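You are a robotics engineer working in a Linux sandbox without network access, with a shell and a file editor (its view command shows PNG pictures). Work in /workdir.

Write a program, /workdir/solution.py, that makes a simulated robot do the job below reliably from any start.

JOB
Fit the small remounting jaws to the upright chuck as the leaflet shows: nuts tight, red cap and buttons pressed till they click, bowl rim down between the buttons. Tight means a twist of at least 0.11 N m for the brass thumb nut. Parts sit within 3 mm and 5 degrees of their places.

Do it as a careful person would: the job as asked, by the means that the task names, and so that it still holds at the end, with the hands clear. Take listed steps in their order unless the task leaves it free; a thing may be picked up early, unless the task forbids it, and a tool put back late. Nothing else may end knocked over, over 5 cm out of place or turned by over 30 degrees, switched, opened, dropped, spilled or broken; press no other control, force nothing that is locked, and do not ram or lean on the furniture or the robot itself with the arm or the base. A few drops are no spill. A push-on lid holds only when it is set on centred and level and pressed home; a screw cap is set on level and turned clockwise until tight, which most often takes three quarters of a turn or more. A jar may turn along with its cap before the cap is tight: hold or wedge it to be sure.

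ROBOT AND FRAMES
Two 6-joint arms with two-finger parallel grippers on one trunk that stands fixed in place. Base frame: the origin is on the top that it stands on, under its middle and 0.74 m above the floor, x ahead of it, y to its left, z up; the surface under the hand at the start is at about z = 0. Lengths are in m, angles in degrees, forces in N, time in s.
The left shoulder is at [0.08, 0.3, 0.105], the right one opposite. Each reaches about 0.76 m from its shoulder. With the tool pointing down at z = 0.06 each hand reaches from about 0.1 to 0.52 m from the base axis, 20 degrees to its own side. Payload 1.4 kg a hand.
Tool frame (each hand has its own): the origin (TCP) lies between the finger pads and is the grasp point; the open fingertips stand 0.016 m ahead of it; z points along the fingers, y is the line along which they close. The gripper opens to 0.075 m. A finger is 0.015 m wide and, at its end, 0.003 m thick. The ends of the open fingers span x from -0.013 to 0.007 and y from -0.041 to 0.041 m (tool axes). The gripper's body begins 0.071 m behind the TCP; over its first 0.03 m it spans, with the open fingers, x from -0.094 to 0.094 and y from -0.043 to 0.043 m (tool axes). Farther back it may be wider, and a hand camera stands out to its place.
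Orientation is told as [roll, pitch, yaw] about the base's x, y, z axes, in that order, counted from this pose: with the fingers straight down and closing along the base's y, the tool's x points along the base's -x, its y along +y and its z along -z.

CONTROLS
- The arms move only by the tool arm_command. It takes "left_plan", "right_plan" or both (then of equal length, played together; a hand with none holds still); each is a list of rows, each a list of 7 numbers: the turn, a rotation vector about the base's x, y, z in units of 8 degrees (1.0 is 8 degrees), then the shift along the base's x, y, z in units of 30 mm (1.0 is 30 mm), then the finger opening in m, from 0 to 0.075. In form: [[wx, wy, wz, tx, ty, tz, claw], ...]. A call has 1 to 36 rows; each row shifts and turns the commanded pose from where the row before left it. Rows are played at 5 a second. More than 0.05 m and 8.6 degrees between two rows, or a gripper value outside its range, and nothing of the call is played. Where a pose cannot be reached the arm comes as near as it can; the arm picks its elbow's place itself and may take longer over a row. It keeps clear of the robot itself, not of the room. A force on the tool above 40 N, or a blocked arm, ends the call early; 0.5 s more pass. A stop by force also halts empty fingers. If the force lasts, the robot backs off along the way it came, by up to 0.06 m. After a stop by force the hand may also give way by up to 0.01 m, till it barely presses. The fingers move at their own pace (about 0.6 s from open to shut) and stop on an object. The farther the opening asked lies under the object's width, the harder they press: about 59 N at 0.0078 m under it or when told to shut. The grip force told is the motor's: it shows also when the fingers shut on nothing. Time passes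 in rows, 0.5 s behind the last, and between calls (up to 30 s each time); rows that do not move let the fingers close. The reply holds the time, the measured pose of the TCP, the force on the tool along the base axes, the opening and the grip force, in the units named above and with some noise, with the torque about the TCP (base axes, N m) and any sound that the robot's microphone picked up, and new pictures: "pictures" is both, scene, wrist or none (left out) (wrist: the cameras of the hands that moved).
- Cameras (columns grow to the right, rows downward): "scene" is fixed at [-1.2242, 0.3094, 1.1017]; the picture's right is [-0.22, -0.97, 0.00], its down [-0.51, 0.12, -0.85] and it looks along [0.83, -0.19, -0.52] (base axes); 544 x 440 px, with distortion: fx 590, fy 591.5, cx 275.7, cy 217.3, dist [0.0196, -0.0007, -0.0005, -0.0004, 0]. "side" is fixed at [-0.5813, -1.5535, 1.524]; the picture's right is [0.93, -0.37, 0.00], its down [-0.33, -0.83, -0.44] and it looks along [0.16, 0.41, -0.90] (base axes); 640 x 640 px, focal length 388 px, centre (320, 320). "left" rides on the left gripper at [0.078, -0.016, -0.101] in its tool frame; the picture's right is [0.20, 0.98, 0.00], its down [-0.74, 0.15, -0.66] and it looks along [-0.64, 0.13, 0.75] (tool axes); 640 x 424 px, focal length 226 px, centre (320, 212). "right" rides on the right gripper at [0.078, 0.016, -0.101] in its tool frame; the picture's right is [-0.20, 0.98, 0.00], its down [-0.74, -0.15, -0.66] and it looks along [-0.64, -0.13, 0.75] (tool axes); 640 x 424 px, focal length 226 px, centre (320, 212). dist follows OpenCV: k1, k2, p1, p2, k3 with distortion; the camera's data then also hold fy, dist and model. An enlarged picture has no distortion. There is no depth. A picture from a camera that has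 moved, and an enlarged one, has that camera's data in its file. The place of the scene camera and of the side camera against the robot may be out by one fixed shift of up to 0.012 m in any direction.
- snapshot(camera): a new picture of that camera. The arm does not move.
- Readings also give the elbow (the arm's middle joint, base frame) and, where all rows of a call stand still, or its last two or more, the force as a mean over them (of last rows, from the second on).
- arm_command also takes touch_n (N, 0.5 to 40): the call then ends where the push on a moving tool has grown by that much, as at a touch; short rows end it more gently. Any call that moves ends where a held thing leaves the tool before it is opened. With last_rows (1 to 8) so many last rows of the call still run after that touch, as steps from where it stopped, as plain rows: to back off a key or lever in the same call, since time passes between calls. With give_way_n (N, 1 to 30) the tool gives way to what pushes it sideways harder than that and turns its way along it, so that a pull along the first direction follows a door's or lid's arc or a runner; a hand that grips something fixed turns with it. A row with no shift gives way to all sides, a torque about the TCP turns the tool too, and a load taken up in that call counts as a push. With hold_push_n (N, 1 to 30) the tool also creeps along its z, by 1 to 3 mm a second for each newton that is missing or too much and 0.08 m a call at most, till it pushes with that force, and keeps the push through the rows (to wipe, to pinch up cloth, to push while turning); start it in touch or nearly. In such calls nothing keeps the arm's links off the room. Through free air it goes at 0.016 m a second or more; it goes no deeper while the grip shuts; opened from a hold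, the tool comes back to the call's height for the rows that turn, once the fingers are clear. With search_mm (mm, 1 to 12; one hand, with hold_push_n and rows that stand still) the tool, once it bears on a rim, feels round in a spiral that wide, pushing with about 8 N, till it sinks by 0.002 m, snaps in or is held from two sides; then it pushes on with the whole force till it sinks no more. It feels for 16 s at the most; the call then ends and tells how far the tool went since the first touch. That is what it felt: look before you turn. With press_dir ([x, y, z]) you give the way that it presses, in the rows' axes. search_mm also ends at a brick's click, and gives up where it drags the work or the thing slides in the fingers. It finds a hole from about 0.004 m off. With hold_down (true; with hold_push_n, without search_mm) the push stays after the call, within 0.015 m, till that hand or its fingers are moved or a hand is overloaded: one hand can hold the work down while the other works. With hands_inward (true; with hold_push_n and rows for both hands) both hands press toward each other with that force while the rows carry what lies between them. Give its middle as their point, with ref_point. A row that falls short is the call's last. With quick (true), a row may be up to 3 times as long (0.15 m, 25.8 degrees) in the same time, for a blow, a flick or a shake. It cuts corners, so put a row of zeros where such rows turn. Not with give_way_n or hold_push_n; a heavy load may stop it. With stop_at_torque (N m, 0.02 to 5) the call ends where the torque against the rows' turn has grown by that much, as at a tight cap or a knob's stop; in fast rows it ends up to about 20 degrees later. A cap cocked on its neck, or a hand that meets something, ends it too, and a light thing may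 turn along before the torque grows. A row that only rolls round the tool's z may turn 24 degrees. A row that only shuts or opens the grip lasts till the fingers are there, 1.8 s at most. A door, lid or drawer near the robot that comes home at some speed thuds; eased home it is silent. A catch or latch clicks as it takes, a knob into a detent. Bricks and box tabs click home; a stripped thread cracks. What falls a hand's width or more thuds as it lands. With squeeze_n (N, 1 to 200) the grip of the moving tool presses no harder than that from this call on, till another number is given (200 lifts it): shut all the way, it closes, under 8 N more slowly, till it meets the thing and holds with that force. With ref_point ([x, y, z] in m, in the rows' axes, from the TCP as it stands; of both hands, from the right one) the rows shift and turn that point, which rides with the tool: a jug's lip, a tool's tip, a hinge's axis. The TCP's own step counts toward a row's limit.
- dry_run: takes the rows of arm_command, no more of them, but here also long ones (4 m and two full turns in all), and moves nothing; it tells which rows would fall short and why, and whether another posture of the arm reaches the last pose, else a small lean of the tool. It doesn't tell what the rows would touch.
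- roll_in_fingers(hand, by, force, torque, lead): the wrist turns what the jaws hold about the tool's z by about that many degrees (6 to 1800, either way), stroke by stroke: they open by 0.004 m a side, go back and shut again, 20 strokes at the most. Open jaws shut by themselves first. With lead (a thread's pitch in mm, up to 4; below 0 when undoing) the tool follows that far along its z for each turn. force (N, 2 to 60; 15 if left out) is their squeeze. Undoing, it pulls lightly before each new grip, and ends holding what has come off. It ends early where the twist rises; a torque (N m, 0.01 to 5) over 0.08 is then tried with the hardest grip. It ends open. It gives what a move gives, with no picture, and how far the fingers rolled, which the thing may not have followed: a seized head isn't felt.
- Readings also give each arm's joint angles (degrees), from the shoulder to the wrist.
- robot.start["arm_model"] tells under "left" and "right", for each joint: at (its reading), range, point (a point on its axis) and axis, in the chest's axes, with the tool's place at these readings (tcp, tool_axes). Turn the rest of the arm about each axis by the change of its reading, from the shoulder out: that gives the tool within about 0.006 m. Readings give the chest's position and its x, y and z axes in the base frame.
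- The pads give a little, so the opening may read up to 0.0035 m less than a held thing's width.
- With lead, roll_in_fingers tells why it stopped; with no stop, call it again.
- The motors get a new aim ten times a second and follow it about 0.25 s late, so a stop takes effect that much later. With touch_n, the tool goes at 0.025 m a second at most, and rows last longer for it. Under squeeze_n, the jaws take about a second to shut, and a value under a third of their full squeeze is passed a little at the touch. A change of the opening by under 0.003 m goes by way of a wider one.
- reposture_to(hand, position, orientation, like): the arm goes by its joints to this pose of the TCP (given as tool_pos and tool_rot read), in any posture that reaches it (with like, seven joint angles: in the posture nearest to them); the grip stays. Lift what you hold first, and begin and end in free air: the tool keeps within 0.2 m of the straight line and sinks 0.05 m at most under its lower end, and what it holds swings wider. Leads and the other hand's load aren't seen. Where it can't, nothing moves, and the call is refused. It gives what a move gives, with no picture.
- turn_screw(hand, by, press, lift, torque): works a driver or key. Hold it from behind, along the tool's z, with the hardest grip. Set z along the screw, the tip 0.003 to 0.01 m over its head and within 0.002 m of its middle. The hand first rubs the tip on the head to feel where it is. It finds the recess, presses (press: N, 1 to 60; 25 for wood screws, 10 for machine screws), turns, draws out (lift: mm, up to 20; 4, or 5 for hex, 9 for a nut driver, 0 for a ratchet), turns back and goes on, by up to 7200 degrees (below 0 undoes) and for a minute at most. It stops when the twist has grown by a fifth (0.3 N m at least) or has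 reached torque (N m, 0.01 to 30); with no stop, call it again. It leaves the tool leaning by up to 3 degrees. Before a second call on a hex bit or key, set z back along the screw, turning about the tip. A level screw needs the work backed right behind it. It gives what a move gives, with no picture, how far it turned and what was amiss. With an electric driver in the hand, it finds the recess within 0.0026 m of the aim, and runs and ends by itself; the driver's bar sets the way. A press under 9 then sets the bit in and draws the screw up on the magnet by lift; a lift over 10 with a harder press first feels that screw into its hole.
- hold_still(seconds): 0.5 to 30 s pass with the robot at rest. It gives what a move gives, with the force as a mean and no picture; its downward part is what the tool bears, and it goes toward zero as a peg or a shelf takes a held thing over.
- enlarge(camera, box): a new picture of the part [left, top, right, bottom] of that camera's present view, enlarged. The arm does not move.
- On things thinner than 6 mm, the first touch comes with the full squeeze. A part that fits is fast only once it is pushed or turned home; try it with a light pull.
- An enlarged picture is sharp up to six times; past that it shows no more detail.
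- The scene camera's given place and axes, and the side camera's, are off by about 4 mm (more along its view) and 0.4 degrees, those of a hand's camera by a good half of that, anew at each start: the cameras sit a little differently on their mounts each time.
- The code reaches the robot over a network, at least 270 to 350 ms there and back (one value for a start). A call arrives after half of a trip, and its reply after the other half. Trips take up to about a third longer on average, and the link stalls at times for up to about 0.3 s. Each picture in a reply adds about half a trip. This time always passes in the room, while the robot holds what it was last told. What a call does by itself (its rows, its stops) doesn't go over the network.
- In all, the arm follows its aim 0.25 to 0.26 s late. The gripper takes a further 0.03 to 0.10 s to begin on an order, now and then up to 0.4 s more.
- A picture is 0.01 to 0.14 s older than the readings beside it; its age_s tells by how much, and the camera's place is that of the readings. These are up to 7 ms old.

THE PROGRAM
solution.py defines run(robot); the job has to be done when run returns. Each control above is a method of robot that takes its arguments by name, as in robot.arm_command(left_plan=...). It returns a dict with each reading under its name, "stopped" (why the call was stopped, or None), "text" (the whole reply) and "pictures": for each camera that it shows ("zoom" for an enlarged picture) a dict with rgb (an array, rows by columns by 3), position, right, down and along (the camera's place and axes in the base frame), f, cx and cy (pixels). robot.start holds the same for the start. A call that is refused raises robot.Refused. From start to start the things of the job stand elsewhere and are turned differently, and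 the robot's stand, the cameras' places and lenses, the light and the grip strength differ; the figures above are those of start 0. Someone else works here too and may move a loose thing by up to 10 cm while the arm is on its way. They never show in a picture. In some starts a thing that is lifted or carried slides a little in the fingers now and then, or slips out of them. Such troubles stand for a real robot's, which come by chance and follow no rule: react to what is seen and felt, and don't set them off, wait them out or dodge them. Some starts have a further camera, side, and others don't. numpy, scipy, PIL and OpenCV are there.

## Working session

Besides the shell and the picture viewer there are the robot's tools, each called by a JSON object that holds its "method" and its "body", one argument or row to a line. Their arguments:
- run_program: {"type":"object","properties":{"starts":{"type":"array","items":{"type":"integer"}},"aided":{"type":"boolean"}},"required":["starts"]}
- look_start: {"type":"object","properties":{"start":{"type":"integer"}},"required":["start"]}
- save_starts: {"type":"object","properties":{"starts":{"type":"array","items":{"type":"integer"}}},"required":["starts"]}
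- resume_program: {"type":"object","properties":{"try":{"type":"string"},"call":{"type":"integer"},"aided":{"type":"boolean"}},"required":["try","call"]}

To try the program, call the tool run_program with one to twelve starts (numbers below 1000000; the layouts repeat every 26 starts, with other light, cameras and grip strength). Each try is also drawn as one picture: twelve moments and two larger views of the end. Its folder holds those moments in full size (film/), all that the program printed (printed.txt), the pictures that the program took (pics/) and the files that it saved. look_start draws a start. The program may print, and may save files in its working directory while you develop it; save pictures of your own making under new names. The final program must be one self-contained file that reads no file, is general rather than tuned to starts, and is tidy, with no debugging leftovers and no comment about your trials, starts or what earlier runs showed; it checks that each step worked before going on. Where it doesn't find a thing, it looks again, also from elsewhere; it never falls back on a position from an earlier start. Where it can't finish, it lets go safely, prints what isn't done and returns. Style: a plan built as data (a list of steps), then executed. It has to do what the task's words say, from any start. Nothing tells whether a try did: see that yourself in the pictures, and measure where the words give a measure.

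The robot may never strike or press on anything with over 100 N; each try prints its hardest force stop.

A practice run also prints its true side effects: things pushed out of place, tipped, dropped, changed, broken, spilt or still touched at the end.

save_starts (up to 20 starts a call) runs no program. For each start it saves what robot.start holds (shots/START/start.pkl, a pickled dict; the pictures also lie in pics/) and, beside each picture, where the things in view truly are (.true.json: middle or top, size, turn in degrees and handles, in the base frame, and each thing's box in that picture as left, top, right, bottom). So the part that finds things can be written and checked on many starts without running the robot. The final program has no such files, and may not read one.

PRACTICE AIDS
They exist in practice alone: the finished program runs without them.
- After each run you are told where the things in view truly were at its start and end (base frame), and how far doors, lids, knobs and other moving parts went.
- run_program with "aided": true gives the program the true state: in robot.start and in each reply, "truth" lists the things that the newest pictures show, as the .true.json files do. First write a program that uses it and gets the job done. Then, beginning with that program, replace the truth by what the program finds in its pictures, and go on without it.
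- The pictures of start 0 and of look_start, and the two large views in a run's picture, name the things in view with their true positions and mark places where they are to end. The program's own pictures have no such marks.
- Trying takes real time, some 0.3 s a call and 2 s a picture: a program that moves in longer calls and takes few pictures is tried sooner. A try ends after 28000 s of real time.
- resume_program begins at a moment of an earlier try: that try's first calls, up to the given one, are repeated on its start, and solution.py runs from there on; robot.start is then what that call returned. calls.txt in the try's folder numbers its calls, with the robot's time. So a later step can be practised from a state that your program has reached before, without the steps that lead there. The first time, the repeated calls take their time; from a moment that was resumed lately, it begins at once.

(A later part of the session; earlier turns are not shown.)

View /workdir/v/end061.png

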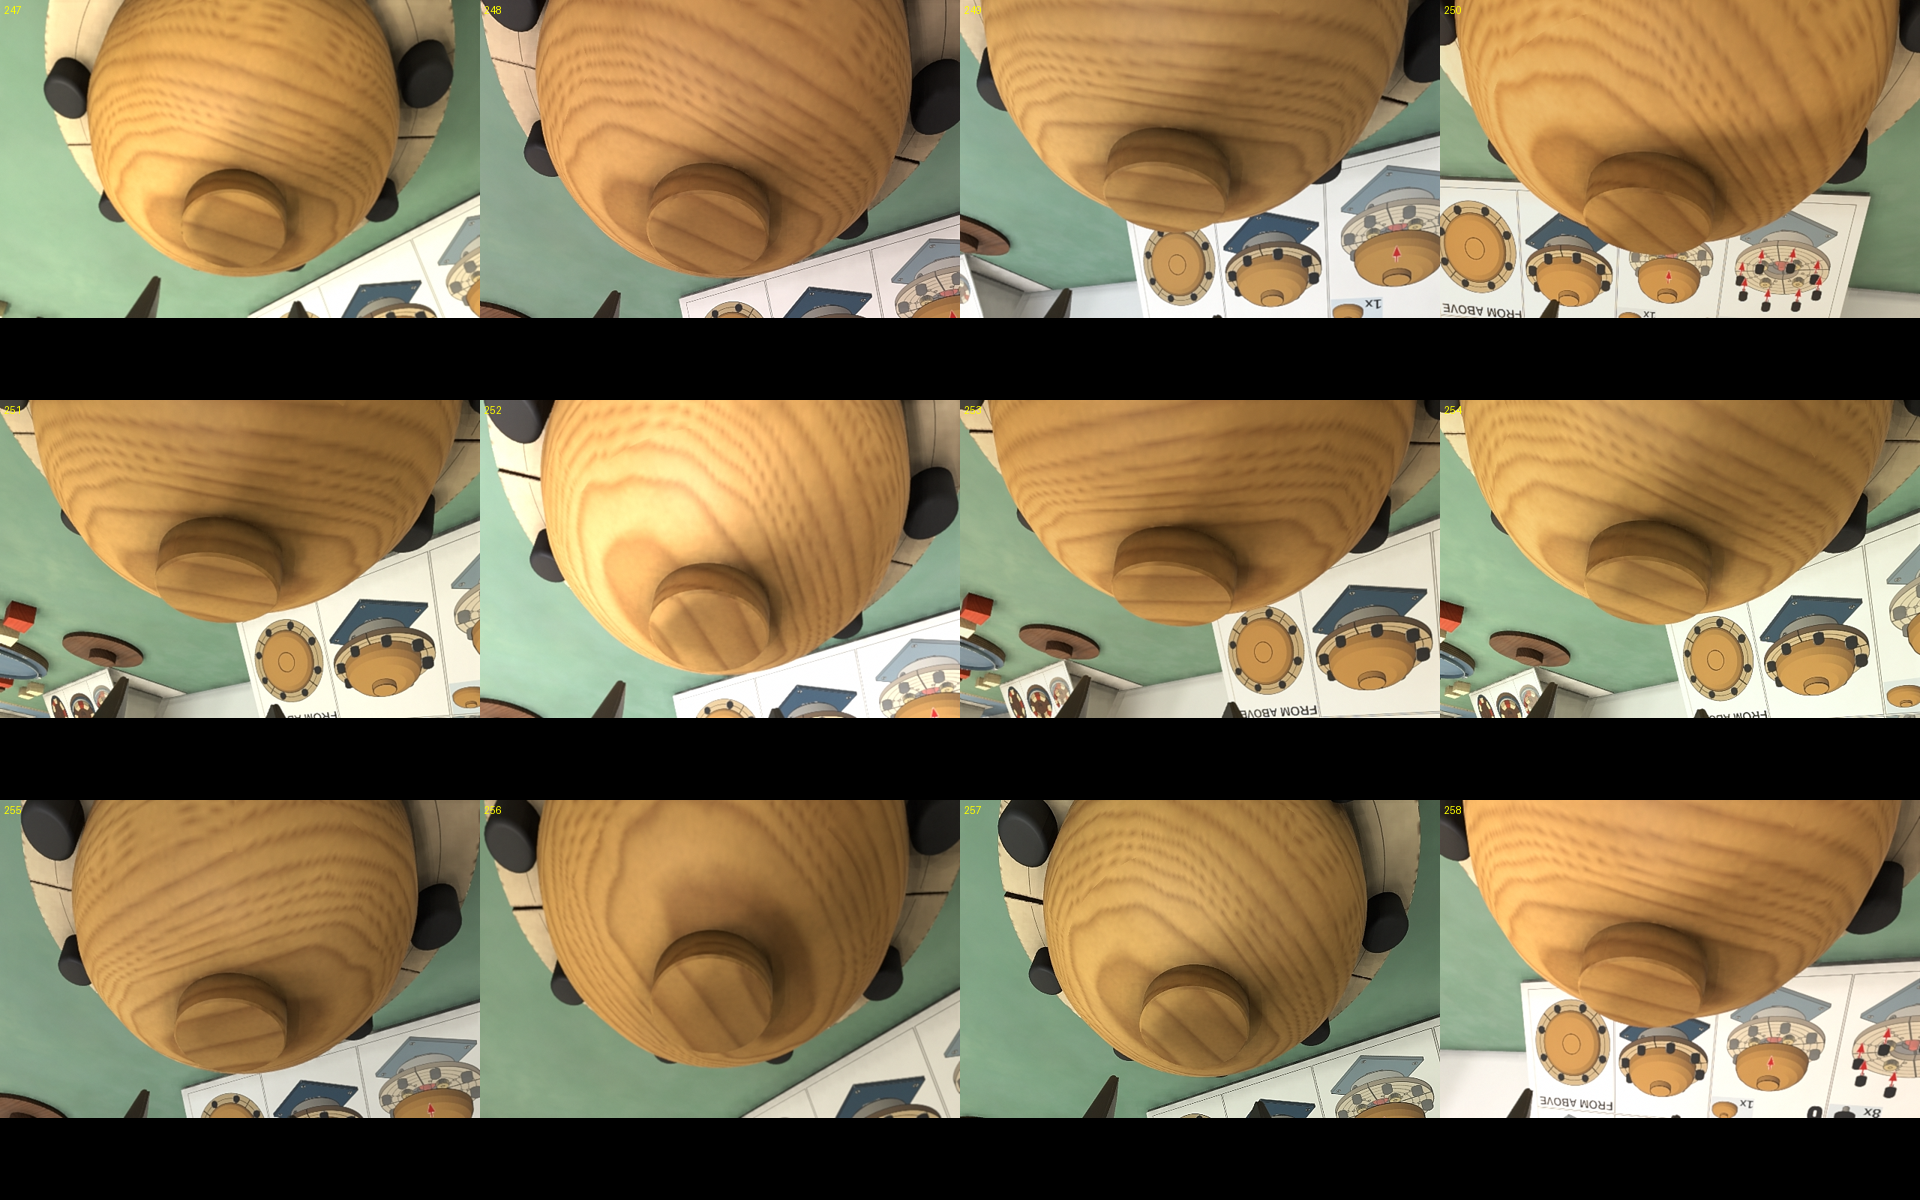

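View /workdir/v/before_bowl61.png

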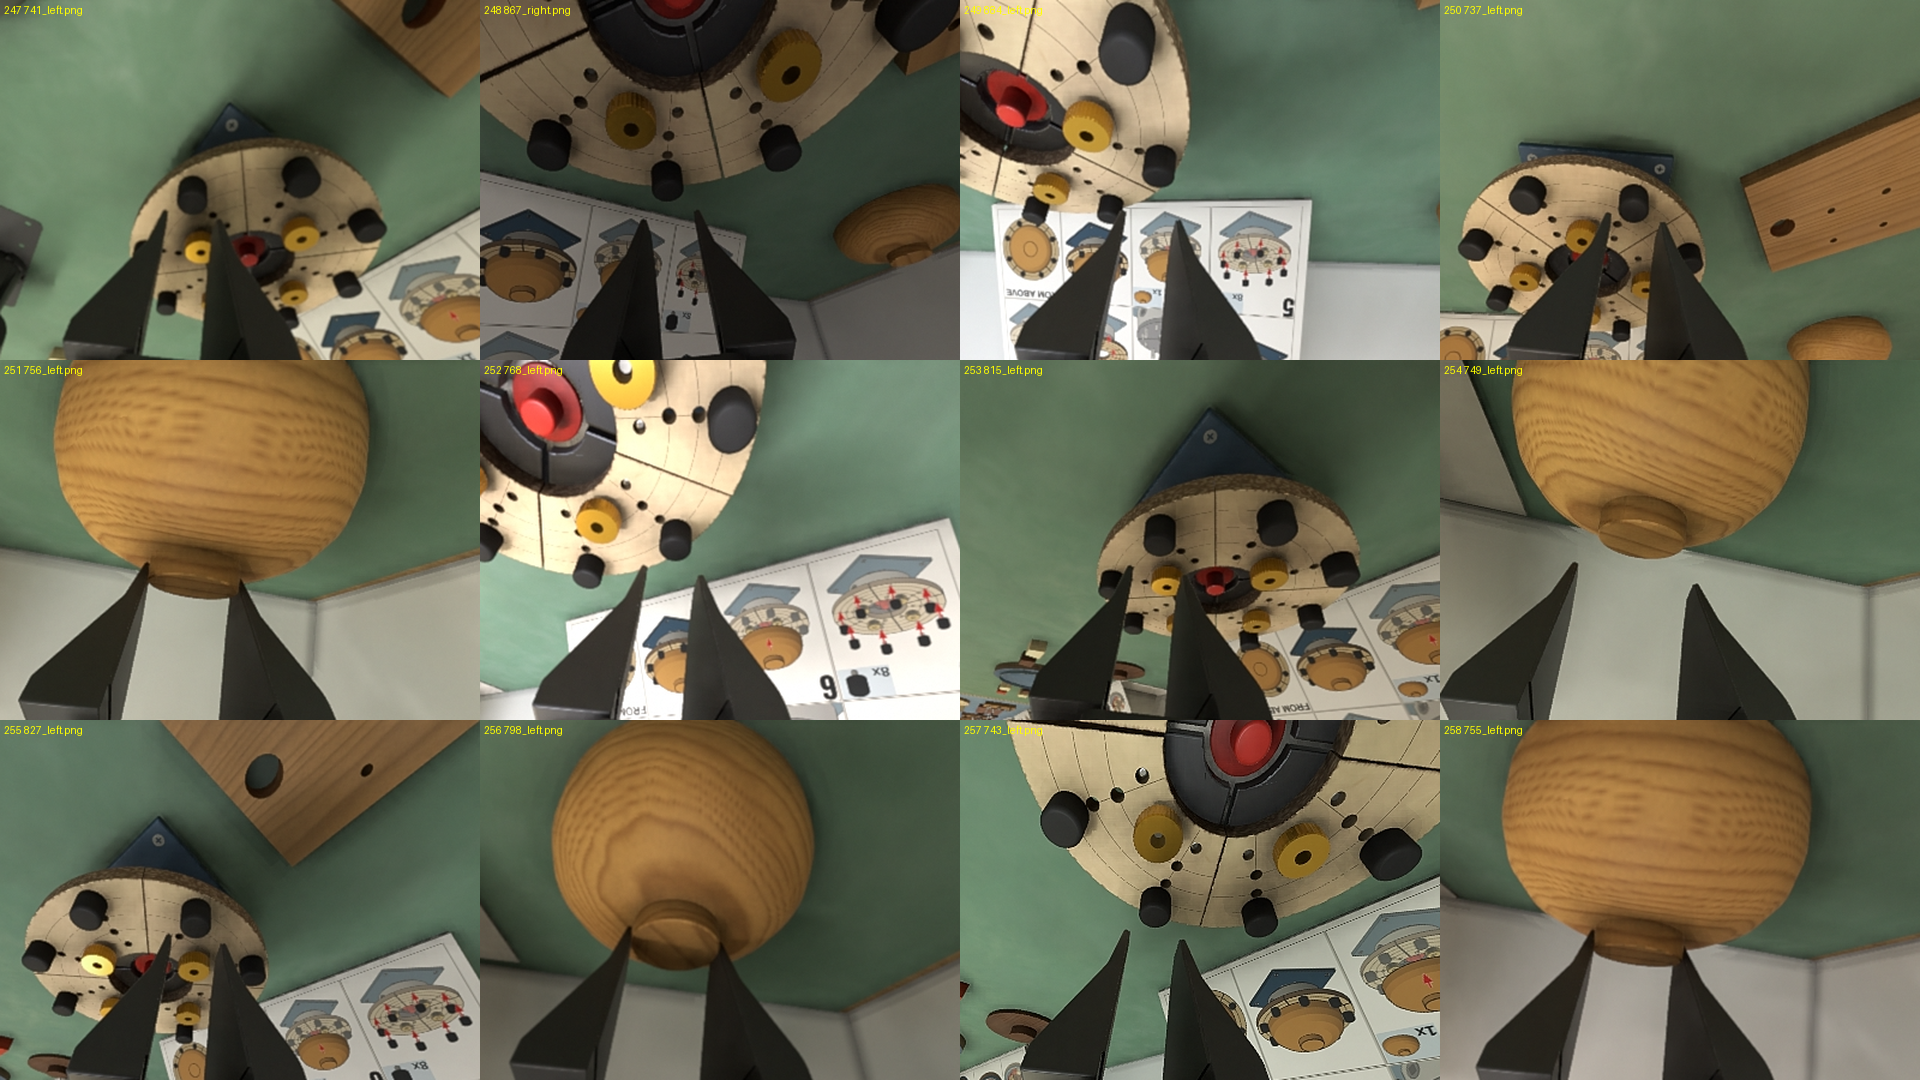

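```bash
cd /workdir && cat > t58.py <<'E'
import glob,sys
from PIL import Image, ImageDraw
num=lambda p:int(p.split('/')[-1].split('_')[0])
M=Image.new('RGB',(1920,1440))
for j,s in enumerate((251,254,256,258)):
    d=f'runs/061_start{s}'
    ps=sorted([p for p in glob.glob(d+'/pics/*.png') if 'zoom' not in p], key=num)
    last=num(ps[-1]);ps=[p for p in ps if num(p)<last-24]
    gaps=[ps[k] for k in range(1,len(ps)) if num(ps[k])-num(ps[k-1])>=5]
    for i,p in enumerate(gaps[-4:]):
        im=Image.open(p).convert('RGB').crop((160,0,560,300)).resize((480,360),Image.LANCZOS)
        ImageDraw.Draw(im).text((4,4),d[-3:]+' '+p.split('/')[-1],fill='yellow')
        M.paste(im,(i*480,j*360))
M.save('v/b61.png')
E
python3 t58.py; for s in 257 258; do cat runs/061_start$s/printed.txt | cut -c1-120; grep -n -v "arm_command$\|enlarge$\|dry_run$\|snapshot$" runs/061_start$s/calls.txt | head -5; done
```

```text
Trouble: the right hand stopped: stopped in row 8 (right hand): the held thing left the tool; the commanded pose is now 
All steps are done.
Trouble: the left hand stopped: stopped in row 10 (left hand): the held thing left the tool; the commanded pose is now t
All steps are done.
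```

View /workdir/v/b61.png

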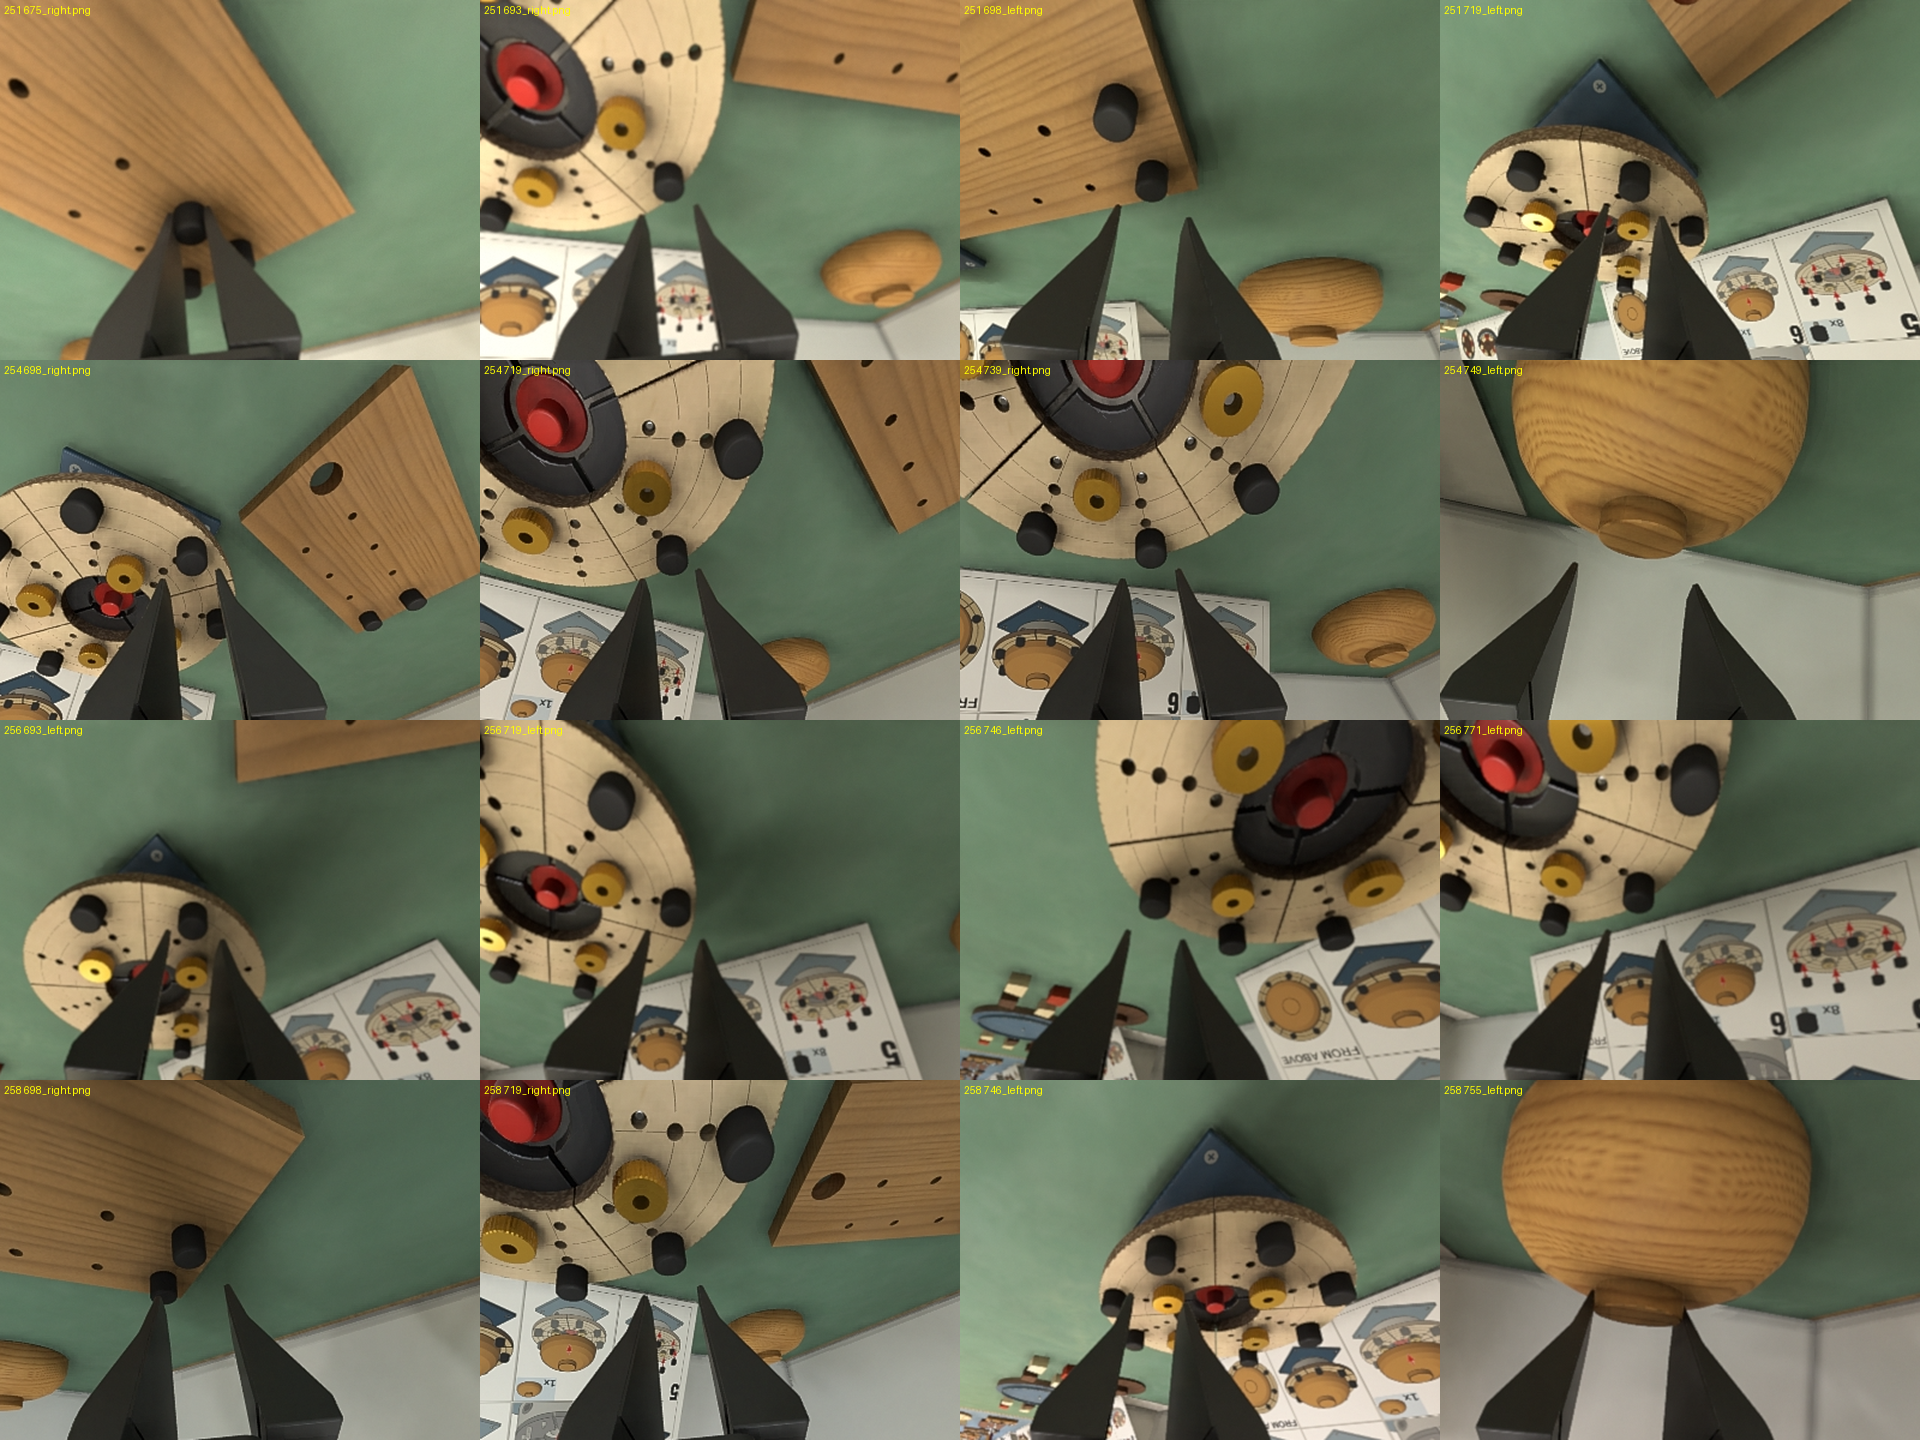

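```bash
cd /workdir; cmp solution.py old/solution_061.py && for s in 249 254 255 257 258; do echo $s; grep -n "snapshot" runs/061_start$s/calls.txt | head -8 | tr '\n' ';'; echo; done
```

```text
249
691:691 1327.9 s snapshot;765:765 1431.2 s snapshot;
254
127:127 263.2 s snapshot;
255
193:193 392.9 s snapshot;
257
97:97 213.6 s snapshot;
258
703:703 1378.3 s snapshot;
```

{"method": "run_program", "body": {
  "starts": [259,260,261,262,263,264,265,266,267,268,269,270]
}}

```text
start 259: the program ran to its end; ended at 1461 s after 749 calls; force stops 0; side effects: none; picture: runs/062_start259/film.png
truly, at the start (base frame, m): small plywood quarter middle [0.487, -0.06, 0.006], turned -96.0 degrees; small plywood quarter middle [0.292, -0.267, 0.006], turned -85.0 degrees; small plywood quarter middle [0.43, -0.424, 0.006], turned 50.0 degrees; small plywood quarter middle [0.488, 0.101, 0.006], turned -93.0 degrees; rough ash bowl middle [0.584, 0.283, 0.032], turned -37.0 degrees; red dust cap middle [0.287, 0.068, 0.023], turned -112.0 degrees; brass thumb nut middle [0.312, 0.24, 0.025], turned -112.0 degrees; black jaw button middle [0.35, 0.224, 0.021], turned -112.0 degrees; black jaw button middle [0.389, 0.208, 0.021], turned -112.0 degrees; brass thumb nut middle [0.296, 0.201, 0.025], turned -112.0 degrees; black jaw button middle [0.335, 0.185, 0.021], turned -112.0 degrees; black jaw button middle [0.373, 0.169, 0.021], turned -112.0 degrees; brass thumb nut middle [0.28, 0.162, 0.025], turned -112.0 degrees; black jaw button middle [0.319, 0.146, 0.021], turned -112.0 degrees; black jaw button middle [0.358, 0.13, 0.021], turned -112.0 degrees; brass thumb nut middle [0.264, 0.123, 0.025], turned -112.0 degrees
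truly, at the end (base frame, m): small plywood quarter middle [0.348, -0.168, 0.078], turned -180.0 degrees; small plywood quarter middle [0.406, -0.11, 0.078], turned -89.0 degrees; small plywood quarter middle [0.29, -0.11, 0.078], turned 90.0 degrees; small plywood quarter middle [0.348, -0.052, 0.078], turned 0.0 degrees; rough ash bowl middle [0.349, -0.11, 0.116], turned -96.0 degrees; red dust cap middle [0.348, -0.11, 0.069], turned -140.0 degrees; brass thumb nut middle [0.348, -0.064, 0.091], turned -121.0 degrees; black jaw button middle [0.274, -0.08, 0.087], turned -163.0 degrees; black jaw button middle [0.274, -0.141, 0.087], turned -163.0 degrees; brass thumb nut middle [0.302, -0.11, 0.091], turned -136.0 degrees; black jaw button middle [0.378, -0.036, 0.087], turned -148.0 degrees; black jaw button middle [0.317, -0.036, 0.087], turned -148.0 degrees; brass thumb nut middle [0.394, -0.11, 0.091], turned -121.0 degrees; black jaw button middle [0.421, -0.079, 0.087], turned -133.0 degrees; black jaw button middle [0.422, -0.14, 0.087], turned -148.0 degrees; brass thumb nut middle [0.348, -0.156, 0.091], turned -136.0 degrees
All steps are done.

start 260: the program ran to its end; ended at 1479 s after 765 calls; force stops 0; side effects: none; picture: runs/062_start260/film.png
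truly, at the start (base frame, m): small plywood quarter middle [0.195, -0.218, 0.006], turned 64.0 degrees; small plywood quarter middle [0.458, -0.229, 0.006], turned -166.0 degrees; small plywood quarter middle [0.37, -0.392, 0.006], turned -125.0 degrees; small plywood quarter middle [0.467, -0.008, 0.006], turned -83.0 degrees; rough ash bowl middle [0.49, 0.256, 0.032], turned -92.0 degrees; red dust cap middle [0.314, 0.051, 0.023], turned -84.0 degrees; brass thumb nut middle [0.254, 0.213, 0.025], turned -84.0 degrees; black jaw button middle [0.296, 0.218, 0.021], turned -84.0 degrees; black jaw button middle [0.338, 0.222, 0.021], turned -84.0 degrees; brass thumb nut middle [0.259, 0.171, 0.025], turned -84.0 degrees; black jaw button middle [0.3, 0.176, 0.021], turned -84.0 degrees; black jaw button middle [0.342, 0.18, 0.021], turned -84.0 degrees; brass thumb nut middle [0.263, 0.13, 0.025], turned -84.0 degrees; black jaw button middle [0.305, 0.134, 0.021], turned -84.0 degrees; black jaw button middle [0.347, 0.139, 0.021], turned -84.0 degrees; brass thumb nut middle [0.268, 0.088, 0.025], turned -84.0 degrees
truly, at the end (base frame, m): small plywood quarter middle [0.29, -0.16, 0.078], turned 90.0 degrees; small plywood quarter middle [0.406, -0.16, 0.078], turned -90.0 degrees; small plywood quarter middle [0.348, -0.218, 0.078], turned 180.0 degrees; small plywood quarter middle [0.348, -0.102, 0.078], turned 0.0 degrees; rough ash bowl middle [0.349, -0.16, 0.116], turned -136.0 degrees; red dust cap middle [0.348, -0.16, 0.069], turned -82.0 degrees; brass thumb nut middle [0.348, -0.114, 0.091], turned -110.0 degrees; black jaw button middle [0.317, -0.087, 0.087], turned -135.0 degrees; black jaw button middle [0.378, -0.086, 0.087], turned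 -119.0 degrees; brass thumb nut middle [0.302, -0.16, 0.091], turned -105.0 degrees; black jaw button middle [0.422, -0.191, 0.087], turned -121.0 degrees; black jaw button middle [0.274, -0.13, 0.087], turned -119.0 degrees; brass thumb nut middle [0.348, -0.206, 0.091], turned -104.0 degrees; black jaw button middle [0.274, -0.191, 0.087], turned -120.0 degrees; black jaw button middle [0.317, -0.234, 0.087], turned -120.0 degrees; brass thumb nut middle [0.394, -0.16, 0.091], turned -93.0 degrees
Trouble: a quarter is not where it was
Trouble: a quarter has turned in the fingers
All steps are done.

start 261: the program ran to its end; ended at 1347 s after 698 calls; force stops 0; side effects: none; picture: runs/062_start261/film.png
truly, at the start (base frame, m): small plywood quarter middle [0.166, -0.14, 0.006], turned 163.0 degrees; small plywood quarter middle [0.272, -0.35, 0.006], turned -108.0 degrees; small plywood quarter middle [0.413, -0.425, 0.006], turned 75.0 degrees; small plywood quarter middle [0.49, 0.021, 0.006], turned -90.0 degrees; rough ash bowl middle [0.557, 0.211, 0.032], turned -79.0 degrees; red dust cap middle [0.359, -0.023, 0.023], turned -80.0 degrees; brass thumb nut middle [0.288, 0.135, 0.025], turned -80.0 degrees; black jaw button middle [0.329, 0.142, 0.021], turned -80.0 degrees; black jaw button middle [0.371, 0.15, 0.021], turned -80.0 degrees; brass thumb nut middle [0.295, 0.094, 0.025], turned -80.0 degrees; black jaw button middle [0.337, 0.101, 0.021], turned -80.0 degrees; black jaw button middle [0.378, 0.108, 0.021], turned -80.0 degrees; brass thumb nut middle [0.303, 0.052, 0.025], turned -80.0 degrees; black jaw button middle [0.344, 0.06, 0.021], turned -80.0 degrees; black jaw button middle [0.385, 0.067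, 0.021], turned -80.0 degrees; brass thumb nut middle [0.304, -0.007, 0.025], turned 6.0 degrees
truly, at the end (base frame, m): small plywood quarter middle [0.406, -0.16, 0.078], turned -89.0 degrees; small plywood quarter middle [0.348, -0.102, 0.078], turned 0.0 degrees; small plywood quarter middle [0.29, -0.16, 0.078], turned 90.0 degrees; small plywood quarter middle [0.348, -0.218, 0.078], turned -180.0 degrees; rough ash bowl middle [0.347, -0.158, 0.116], turned -162.0 degrees; black jaw button middle [0.421, -0.129, 0.087], turned -119.0 degrees; black jaw button middle [0.317, -0.086, 0.087], turned -103.0 degrees; black jaw button middle [0.378, -0.086, 0.087], turned -104.0 degrees; black jaw button middle [0.318, -0.234, 0.087], turned -118.0 degrees; black jaw button middle [0.274, -0.129, 0.087], turned -104.0 degrees; black jaw button middle [0.422, -0.19, 0.087], turned -103.0 degrees; black jaw button middle [0.274, -0.19, 0.087], turned -89.0 degrees; black jaw button middle [0.379, -0.234, 0.087], turned -118.0 degrees
Trouble: a bowl is not where it was
All steps are done.

start 262: the program ran to its end; ended at 1391 s after 701 calls; force stops 0; side effects: none; picture: runs/062_start262/film.png
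truly, at the start (base frame, m): small plywood quarter middle [0.206, -0.359, 0.006], turned -135.0 degrees; small plywood quarter middle [0.36, -0.408, 0.006], turned -87.0 degrees; small plywood quarter middle [0.451, -0.36, 0.006], turned -90.0 degrees; small plywood quarter middle [0.432, -0.072, 0.006], turned -78.0 degrees; rough ash bowl middle [0.469, 0.211, 0.032], turned -54.0 degrees; red dust cap middle [0.264, -0.027, 0.023], turned -67.0 degrees; brass thumb nut middle [0.16, 0.112, 0.025], turned -67.0 degrees; black jaw button middle [0.199, 0.128, 0.021], turned -67.0 degrees; black jaw button middle [0.238, 0.144, 0.021], turned -67.0 degrees; brass thumb nut middle [0.176, 0.073, 0.025], turned -67.0 degrees; black jaw button middle [0.215, 0.089, 0.021], turned -67.0 degrees; black jaw button middle [0.254, 0.106, 0.021], turned -67.0 degrees; brass thumb nut middle [0.193, 0.034, 0.025], turned -67.0 degrees; black jaw button middle [0.231, 0.051, 0.021], turned -67.0 degrees; black jaw button middle [0.27, 0.067, 0.021], turned -67.0 degrees; brass thumb nut middle [0.209, -0.004, 0.025], turned -67.0 degrees
truly, at the end (base frame, m): small plywood quarter middle [0.298, -0.218, 0.078], turned 180.0 degrees; small plywood quarter middle [0.24, -0.16, 0.078], turned 90.0 degrees; small plywood quarter middle [0.298, -0.102, 0.078], turned 0.0 degrees; small plywood quarter middle [0.356, -0.16, 0.078], turned -90.0 degrees; rough ash bowl middle [0.298, -0.159, 0.116], turned -98.0 degrees; red dust cap middle [0.298, -0.16, 0.069], turned -82.0 degrees; brass thumb nut middle [0.344, -0.16, 0.091], turned -93.0 degrees; black jaw button middle [0.372, -0.19, 0.087], turned -119.0 degrees; black jaw button middle [0.267, -0.086, 0.087],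 turned -89.0 degrees; brass thumb nut middle [0.252, -0.16, 0.091], turned -107.0 degrees; black jaw button middle [0.329, -0.234, 0.087], turned -120.0 degrees; black jaw button middle [0.371, -0.129, 0.087], turned -104.0 degrees; brass thumb nut middle [0.298, -0.114, 0.091], turned -79.0 degrees; black jaw button middle [0.329, -0.086, 0.087], turned -90.0 degrees; black jaw button middle [0.224, -0.191, 0.087], turned -88.0 degrees; brass thumb nut middle [0.298, -0.206, 0.091], turned -98.0 degrees
Trouble: the right hand stopped: stopped in row 8 (right hand): the held thing left the tool; the commanded pose is now the measured one
All steps are done.

start 263: the program ran to its end; ended at 1412 s after 705 calls; force stops 0; side effects: none; picture: runs/062_start263/film.png
truly, at the start (base frame, m): small plywood quarter middle [0.213, -0.364, 0.006], turned 2.0 degrees; small plywood quarter middle [0.17, -0.036, 0.006], turned 151.0 degrees; small plywood quarter middle [0.394, -0.261, 0.006], turned -69.0 degrees; small plywood quarter middle [0.439, 0.074, 0.006], turned -90.0 degrees; rough ash bowl middle [0.551, 0.264, 0.032], turned -109.0 degrees; red dust cap middle [0.317, 0.084, 0.023], turned -81.0 degrees; brass thumb nut middle [0.233, 0.244, 0.025], turned -127.0 degrees; black jaw button middle [0.291, 0.25, 0.021], turned -81.0 degrees; black jaw button middle [0.333, 0.256, 0.021], turned -81.0 degrees; brass thumb nut middle [0.256, 0.202, 0.025], turned -81.0 degrees; black jaw button middle [0.298, 0.208, 0.021], turned -81.0 degrees; black jaw button middle [0.339, 0.215, 0.021], turned -81.0 degrees; brass thumb nut middle [0.262, 0.161, 0.025], turned -81.0 degrees; black jaw button middle [0.304, 0.167, 0.021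], turned -81.0 degrees; black jaw button middle [0.345, 0.173, 0.021], turned -81.0 degrees; brass thumb nut middle [0.269, 0.119, 0.025], turned -81.0 degrees
truly, at the end (base frame, m): small plywood quarter middle [0.356, -0.11, 0.078], turned -90.0 degrees; small plywood quarter middle [0.24, -0.11, 0.078], turned 90.0 degrees; small plywood quarter middle [0.298, -0.168, 0.078], turned 180.0 degrees; small plywood quarter middle [0.298, -0.052, 0.078], turned 0.0 degrees; rough ash bowl middle [0.298, -0.11, 0.116], turned -169.0 degrees; red dust cap middle [0.298, -0.11, 0.069], turned -111.0 degrees; brass thumb nut middle [0.252, -0.11, 0.091], turned -177.0 degrees; black jaw button middle [0.224, -0.141, 0.087], turned -134.0 degrees; black jaw button middle [0.329, -0.036, 0.087], turned -118.0 degrees; brass thumb nut middle [0.298, -0.064, 0.091], turned -105.0 degrees; black jaw button middle [0.268, -0.036, 0.087], turned -119.0 degrees; black jaw button middle [0.372, -0.079, 0.087], turned -119.0 degrees; brass thumb nut middle [0.344, -0.11, 0.091], turned -88.0 degrees; black jaw button middle [0.267, -0.184, 0.087], turned -119.0 degrees; black jaw button middle [0.224, -0.079, 0.087], turned -119.0 degrees; brass thumb nut middle [0.298, -0.156, 0.091], turned -88.0 degrees
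All steps are done.

start 264: the program ran to its end; ended at 1451 s after 741 calls; force stops 0; side effects: none; picture: runs/062_start264/film.png
truly, at the start (base frame, m): small plywood quarter middle [0.195, -0.144, 0.006], turned -130.0 degrees; small plywood quarter middle [0.221, -0.362, 0.006], turned 139.0 degrees; small plywood quarter middle [0.455, -0.424, 0.006], turned 105.0 degrees; small plywood quarter middle [0.458, -0.112, 0.006], turned -127.0 degrees; rough ash bowl middle [0.474, 0.219, 0.032], turned 87.0 degrees; red dust cap middle [0.216, 0.009, 0.023], turned -112.0 degrees; brass thumb nut middle [0.24, 0.191, 0.025], turned -163.0 degrees; black jaw button middle [0.278, 0.164, 0.021], turned -112.0 degrees; black jaw button middle [0.317, 0.149, 0.021], turned -112.0 degrees; brass thumb nut middle [0.224, 0.141, 0.025], turned -112.0 degrees; black jaw button middle [0.263, 0.125, 0.021], turned -112.0 degrees; black jaw button middle [0.302, 0.11, 0.021], turned -112.0 degrees; brass thumb nut middle [0.208, 0.102, 0.025], turned -112.0 degrees; black jaw button middle [0.247, 0.087, 0.021], turned -112.0 degrees; black jaw button middle [0.286, 0.071, 0.021], turned -112.0 degrees; brass thumb nut middle [0.192, 0.063, 0.025], turned -112.0 degrees
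truly, at the end (base frame, m): small plywood quarter middle [0.348, -0.218, 0.078], turned 180.0 degrees; small plywood quarter middle [0.29, -0.16, 0.078], turned 90.0 degrees; small plywood quarter middle [0.348, -0.102, 0.078], turned 1.0 degrees; small plywood quarter middle [0.406, -0.16, 0.078], turned -89.0 degrees; rough ash bowl middle [0.348, -0.16, 0.116], turned 54.0 degrees; black jaw button middle [0.317, -0.087, 0.087], turned -132.0 degrees; black jaw button middle [0.274, -0.13, 0.087], turned -149.0 degrees; black jaw button middle [0.421, -0.129, 0.087], turned -148.0 degrees; black jaw button middle [0.422, -0.19, 0.087], turned -148.0 degrees; black jaw button middle [0.317, -0.234, 0.087], turned -149.0 degrees; black jaw button middle [0.378, -0.086, 0.087], turned -133.0 degrees; black jaw button middle [0.274, -0.191, 0.087], turned -148.0 degrees; black jaw button middle [0.379, -0.234, 0.087], turned -163.0 degrees
Trouble: a quarter is not where it was
Trouble: the left hand stopped: stopped in row 12 (left hand): the held thing left the tool; the commanded pose is now the measured one
All steps are done.

start 265: the program ran to its end; ended at 1420 s after 757 calls; force stops 0; side effects: none; picture: runs/062_start265/film.png
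truly, at the start (base frame, m): small plywood quarter middle [0.124, -0.096, 0.006], turned 32.0 degrees; small plywood quarter middle [0.295, -0.296, 0.006], turned -168.0 degrees; small plywood quarter middle [0.46, -0.362, 0.006], turned -56.0 degrees; small plywood quarter middle [0.469, -0.04, 0.006], turned -78.0 degrees; rough ash bowl middle [0.496, 0.202, 0.032], turned -3.0 degrees; black jaw button middle [0.356, 0.209, 0.021], turned -90.0 degrees; black jaw button middle [0.356, 0.167, 0.021], turned -90.0 degrees; black jaw button middle [0.356, 0.125, 0.021], turned -90.0 degrees; black jaw button middle [0.356, 0.083, 0.021], turned -90.0 degrees; button board middle [0.314, 0.125, 0.009], turned -90.0 degrees; leaflet middle [0.643, -0.16, 0.133], turned -90.0 degrees; padauk wedge middle [0.363, -0.615, 0.012], turned -90.0 degrees; maple wedge middle [0.293, -0.615, 0.012], turned -90.0 degrees; walnut floor disc middle [0.503, -0.65, 0.012], turned -90.0 degrees; maple wedge middle [0.363, -0.7, 0.012], turned -90.0 degrees; walnut wedge middle [0.293, -0.7, 0.012], turned -90.0 degrees
truly, at the end (base frame, m): small plywood quarter middle [0.29, -0.16, 0.078], turned 90.0 degrees; small plywood quarter middle [0.348, -0.218, 0.078], turned 180.0 degrees; small plywood quarter middle [0.348, -0.102, 0.078], turned 0.0 degrees; small plywood quarter middle [0.406, -0.16, 0.078], turned -90.0 degrees; rough ash bowl middle [0.348, -0.161, 0.116], turned -48.0 degrees; black jaw button middle [0.422, -0.129, 0.087], turned -127.0 degrees; black jaw button middle [0.317, -0.234, 0.087], turned -98.0 degrees
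Trouble: the fingers missed a nut
Trouble: a nut is not where it was
All steps are done.

start 266: the program ran to its end; ended at 1399 s after 736 calls; force stops 0; side effects: none; picture: runs/062_start266/film.png
truly, at the start (base frame, m): small plywood quarter middle [0.23, -0.296, 0.006], turned -36.0 degrees; small plywood quarter middle [0.392, -0.282, 0.006], turned -96.0 degrees; small plywood quarter middle [0.492, -0.273, 0.006], turned -86.0 degrees; small plywood quarter middle [0.471, 0.088, 0.006], turned -103.0 degrees; rough ash bowl middle [0.538, 0.305, 0.032], turned -83.0 degrees; red dust cap middle [0.185, 0.112, 0.023], turned -128.0 degrees; black jaw button middle [0.321, 0.22, 0.021], turned -128.0 degrees; brass thumb nut middle [0.178, 0.171, 0.025], turned -128.0 degrees; black jaw button middle [0.244, 0.12, 0.021], turned -128.0 degrees; button board middle [0.237, 0.179, 0.009], turned -128.0 degrees; padauk wedge middle [0.363, -0.515, 0.012], turned -90.0 degrees; maple wedge middle [0.293, -0.515, 0.012], turned -90.0 degrees; walnut floor disc middle [0.503, -0.55, 0.012], turned -90.0 degrees; maple wedge middle [0.363, -0.6, 0.012], turned -90.0 degrees; leaflet middle [0.643, -0.06, 0.133], turned -90.0 degrees; walnut wedge middle [0.293, -0.6, 0.012], turned -90.0 degrees
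truly, at the end (base frame, m): small plywood quarter middle [0.348, -0.002, 0.078], turned 1.0 degrees; small plywood quarter middle [0.348, -0.118, 0.078], turned -179.0 degrees; small plywood quarter middle [0.29, -0.06, 0.078], turned 90.0 degrees; small plywood quarter middle [0.406, -0.06, 0.078], turned -89.0 degrees; rough ash bowl middle [0.347, -0.059, 0.116], turned -143.0 degrees; red dust cap middle [0.348, -0.06, 0.069], turned -142.0 degrees; black jaw button middle [0.378, 0.014, 0.087], turned -134.0 degrees; black jaw button middle [0.274, -0.091, 0.087], turned -165.0 degrees; black jaw button middle [0.421, -0.029, 0.087], turned -165.0 degrees; brass thumb nut middle [0.394, -0.06, 0.091], turned -139.0 degrees; black jaw button middle [0.318, -0.134, 0.087], turned -165.0 degrees; black jaw button middle [0.379, -0.134, 0.087], turned -165.0 degrees
Trouble: a quarter is not where it was
All steps are done.

start 267: the program ran to its end; ended at 1467 s after 748 calls; force stops 0; side effects: none; picture: runs/062_start267/film.png
truly, at the start (base frame, m): small plywood quarter middle [0.321, -0.284, 0.006], turned 151.0 degrees; small plywood quarter middle [0.189, -0.043, 0.006], turned -132.0 degrees; small plywood quarter middle [0.48, -0.294, 0.006], turned -89.0 degrees; small plywood quarter middle [0.454, 0.05, 0.006], turned -37.0 degrees; rough ash bowl middle [0.611, 0.301, 0.032], turned -104.0 degrees; black jaw button middle [0.295, 0.313, 0.021], turned -96.0 degrees; black jaw button middle [0.337, 0.309, 0.021], turned -96.0 degrees; black jaw button middle [0.333, 0.267, 0.021], turned -96.0 degrees; black jaw button middle [0.329, 0.225, 0.021], turned -96.0 degrees; black jaw button middle [0.324,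 0.184, 0.021], turned -96.0 degrees; button board middle [0.287, 0.23, 0.009], turned -96.0 degrees; padauk wedge middle [0.363, -0.515, 0.012], turned -90.0 degrees; maple wedge middle [0.293, -0.515, 0.012], turned -90.0 degrees; walnut floor disc middle [0.503, -0.55, 0.012], turned -90.0 degrees; maple wedge middle [0.363, -0.6, 0.012], turned -90.0 degrees; leaflet middle [0.643, -0.06, 0.133], turned -90.0 degrees
truly, at the end (base frame, m): small plywood quarter middle [0.348, -0.118, 0.078], turned -179.0 degrees; small plywood quarter middle [0.406, -0.06, 0.078], turned -90.0 degrees; small plywood quarter middle [0.29, -0.06, 0.078], turned 90.0 degrees; small plywood quarter middle [0.348, -0.002, 0.078], turned 1.0 degrees; rough ash bowl middle [0.347, -0.059, 0.116], turned -148.0 degrees; black jaw button middle [0.378, 0.014, 0.087], turned -132.0 degrees; black jaw button middle [0.422, -0.029, 0.087], turned -132.0 degrees; black jaw button middle [0.274, -0.091, 0.087], turned -147.0 degrees; black jaw button middle [0.318, -0.134, 0.087], turned -132.0 degrees; black jaw button middle [0.379, -0.133, 0.087], turned -132.0 degrees
All steps are done.

start 268: the program ran to its end; ended at 1322 s after 706 calls; force stops 0; side effects: none; picture: runs/062_start268/film.png
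truly, at the start (base frame, m): small plywood quarter middle [0.2, -0.43, 0.006], turned -21.0 degrees; small plywood quarter middle [0.209, -0.108, 0.006], turned 6.0 degrees; small plywood quarter middle [0.389, -0.408, 0.006], turned -79.0 degrees; small plywood quarter middle [0.194, 0.017, 0.006], turned 14.0 degrees; rough ash bowl middle [0.539, 0.247, 0.032], turned -84.0 degrees; red dust cap middle [0.36, 0.027, 0.023], turned -90.0 degrees; brass thumb nut middle [0.319, 0.195, 0.025], turned -90.0 degrees; black jaw button middle [0.361, 0.195, 0.021], turned -90.0 degrees; black jaw button middle [0.403, 0.194, 0.021], turned -90.0 degrees; brass thumb nut middle [0.318, 0.153, 0.025], turned -90.0 degrees; black jaw button middle [0.36, 0.153, 0.021], turned -90.0 degrees; black jaw button middle [0.402, 0.152, 0.021], turned -90.0 degrees; brass thumb nut middle [0.318, 0.111, 0.025], turned -90.0 degrees; black jaw button middle [0.36, 0.111, 0.021], turned -90.0 degrees; black jaw button middle [0.402, 0.11, 0.021], turned -90.0 degrees; brass thumb nut middle [0.318, 0.069, 0.025], turned -90.0 degrees
truly, at the end (base frame, m): small plywood quarter middle [0.29, -0.16, 0.078], turned 90.0 degrees; small plywood quarter middle [0.348, -0.102, 0.078], turned 0.0 degrees; small plywood quarter middle [0.348, -0.218, 0.078], turned 180.0 degrees; small plywood quarter middle [0.406, -0.16, 0.078], turned -89.0 degrees; rough ash bowl middle [0.347, -0.159, 0.116], turned -129.0 degrees; red dust cap middle [0.348, -0.16, 0.069], turned -76.0 degrees; brass thumb nut middle [0.394, -0.16, 0.091], turned -100.0 degrees; black jaw button middle [0.274, -0.129, 0.087], turned -146.0 degrees; black jaw button middle [0.378, -0.086, 0.087], turned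 -129.0 degrees; brass thumb nut middle [0.348, -0.114, 0.091], turned -99.0 degrees; black jaw button middle [0.422, -0.19, 0.087], turned -129.0 degrees; black jaw button middle [0.317, -0.086, 0.087], turned -113.0 degrees; brass thumb nut middle [0.302, -0.16, 0.091], turned -98.0 degrees; black jaw button middle [0.317, -0.234, 0.087], turned -130.0 degrees; black jaw button middle [0.421, -0.129, 0.087], turned -114.0 degrees; brass thumb nut middle [0.348, -0.206, 0.091], turned -117.0 degrees
All steps are done.

start 269: the program ran to its end; ended at 1377 s after 753 calls; force stops 0; side effects: none; picture: runs/062_start269/film.png
truly, at the start (base frame, m): small plywood quarter middle [0.204, -0.068, 0.006], turned -34.0 degrees; small plywood quarter middle [0.298, -0.353, 0.006], turned -98.0 degrees; small plywood quarter middle [0.423, -0.357, 0.006], turned -121.0 degrees; small plywood quarter middle [0.199, 0.099, 0.006], turned 100.0 degrees; rough ash bowl middle [0.587, 0.172, 0.032], turned -105.0 degrees; brass thumb nut middle [0.329, 0.165, 0.025], turned -91.0 degrees; black jaw button middle [0.371, 0.165, 0.021], turned -91.0 degrees; black jaw button middle [0.413, 0.164, 0.021], turned -91.0 degrees; brass thumb nut middle [0.329, 0.123, 0.025], turned -91.0 degrees; black jaw button middle [0.371, 0.123, 0.021], turned -91.0 degrees; black jaw button middle [0.413, 0.122, 0.021], turned -91.0 degrees; brass thumb nut middle [0.328, 0.081, 0.025], turned -91.0 degrees; black jaw button middle [0.37, 0.081, 0.021], turned -91.0 degrees; black jaw button middle [0.412, 0.08, 0.021], turned -91.0 degrees; brass thumb nut middle [0.328, 0.039, 0.025], turned -91.0 degrees; black jaw button middle [0.37, 0.039, 0.021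], turned -91.0 degrees
truly, at the end (base frame, m): small plywood quarter middle [0.348, -0.218, 0.078], turned -180.0 degrees; small plywood quarter middle [0.348, -0.102, 0.078], turned 0.0 degrees; small plywood quarter middle [0.406, -0.16, 0.078], turned -89.0 degrees; small plywood quarter middle [0.29, -0.16, 0.078], turned 90.0 degrees; rough ash bowl middle [0.349, -0.161, 0.116], turned -149.0 degrees; black jaw button middle [0.422, -0.129, 0.087], turned -127.0 degrees; brass thumb nut middle [0.302, -0.16, 0.091], turned -99.0 degrees; brass thumb nut middle [0.348, -0.206, 0.091], turned -114.0 degrees; black jaw button middle [0.318, -0.234, 0.087], turned -113.0 degrees
All steps are done.

start 270: the program ran to its end; ended at 1424 s after 751 calls; force stops 0; side effects: none; picture: runs/062_start270/film.png
truly, at the start (base frame, m): small plywood quarter middle [0.185, -0.143, 0.006], turned 18.0 degrees; small plywood quarter middle [0.268, -0.337, 0.006], turned -171.0 degrees; small plywood quarter middle [0.453, -0.202, 0.006], turned -78.0 degrees; small plywood quarter middle [0.464, 0.134, 0.006], turned -67.0 degrees; rough ash bowl middle [0.547, 0.349, 0.032], turned -75.0 degrees; red dust cap middle [0.232, 0.14, 0.023], turned -124.0 degrees; brass thumb nut middle [0.291, 0.303, 0.025], turned -124.0 degrees; black jaw button middle [0.326, 0.279, 0.021], turned -124.0 degrees; black jaw button middle [0.361, 0.256, 0.021], turned -124.0 degrees; brass thumb nut middle [0.268, 0.268, 0.025], turned -124.0 degrees; black jaw button middle [0.302, 0.244, 0.021], turned -124.0 degrees; black jaw button middle [0.337, 0.221, 0.021], turned -124.0 degrees; brass thumb nut middle [0.244, 0.233, 0.025], turned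 -124.0 degrees; black jaw button middle [0.279, 0.21, 0.021], turned -124.0 degrees; black jaw button middle [0.314, 0.186, 0.021], turned -124.0 degrees; brass thumb nut middle [0.221, 0.198, 0.025], turned -124.0 degrees
truly, at the end (base frame, m): small plywood quarter middle [0.29, -0.06, 0.078], turned 90.0 degrees; small plywood quarter middle [0.348, -0.118, 0.078], turned -180.0 degrees; small plywood quarter middle [0.406, -0.06, 0.078], turned -89.0 degrees; small plywood quarter middle [0.348, -0.002, 0.078], turned 1.0 degrees; rough ash bowl middle [0.348, -0.059, 0.116], turned -121.0 degrees; black jaw button middle [0.421, -0.029, 0.087], turned -162.0 degrees; black jaw button middle [0.318, -0.134, 0.087], turned -162.0 degrees; black jaw button middle [0.379, 0.014, 0.087], turned -147.0 degrees; black jaw button middle [0.274, -0.091, 0.087], turned -178.0 degrees; black jaw button middle [0.317, 0.014, 0.087], turned -147.0 degrees; black jaw button middle [0.274, -0.029, 0.087], turned -147.0 degrees; black jaw button middle [0.379, -0.134, 0.087], turned -163.0 degrees
Trouble: a nut doesn't hold on its thread
All steps are done.
```

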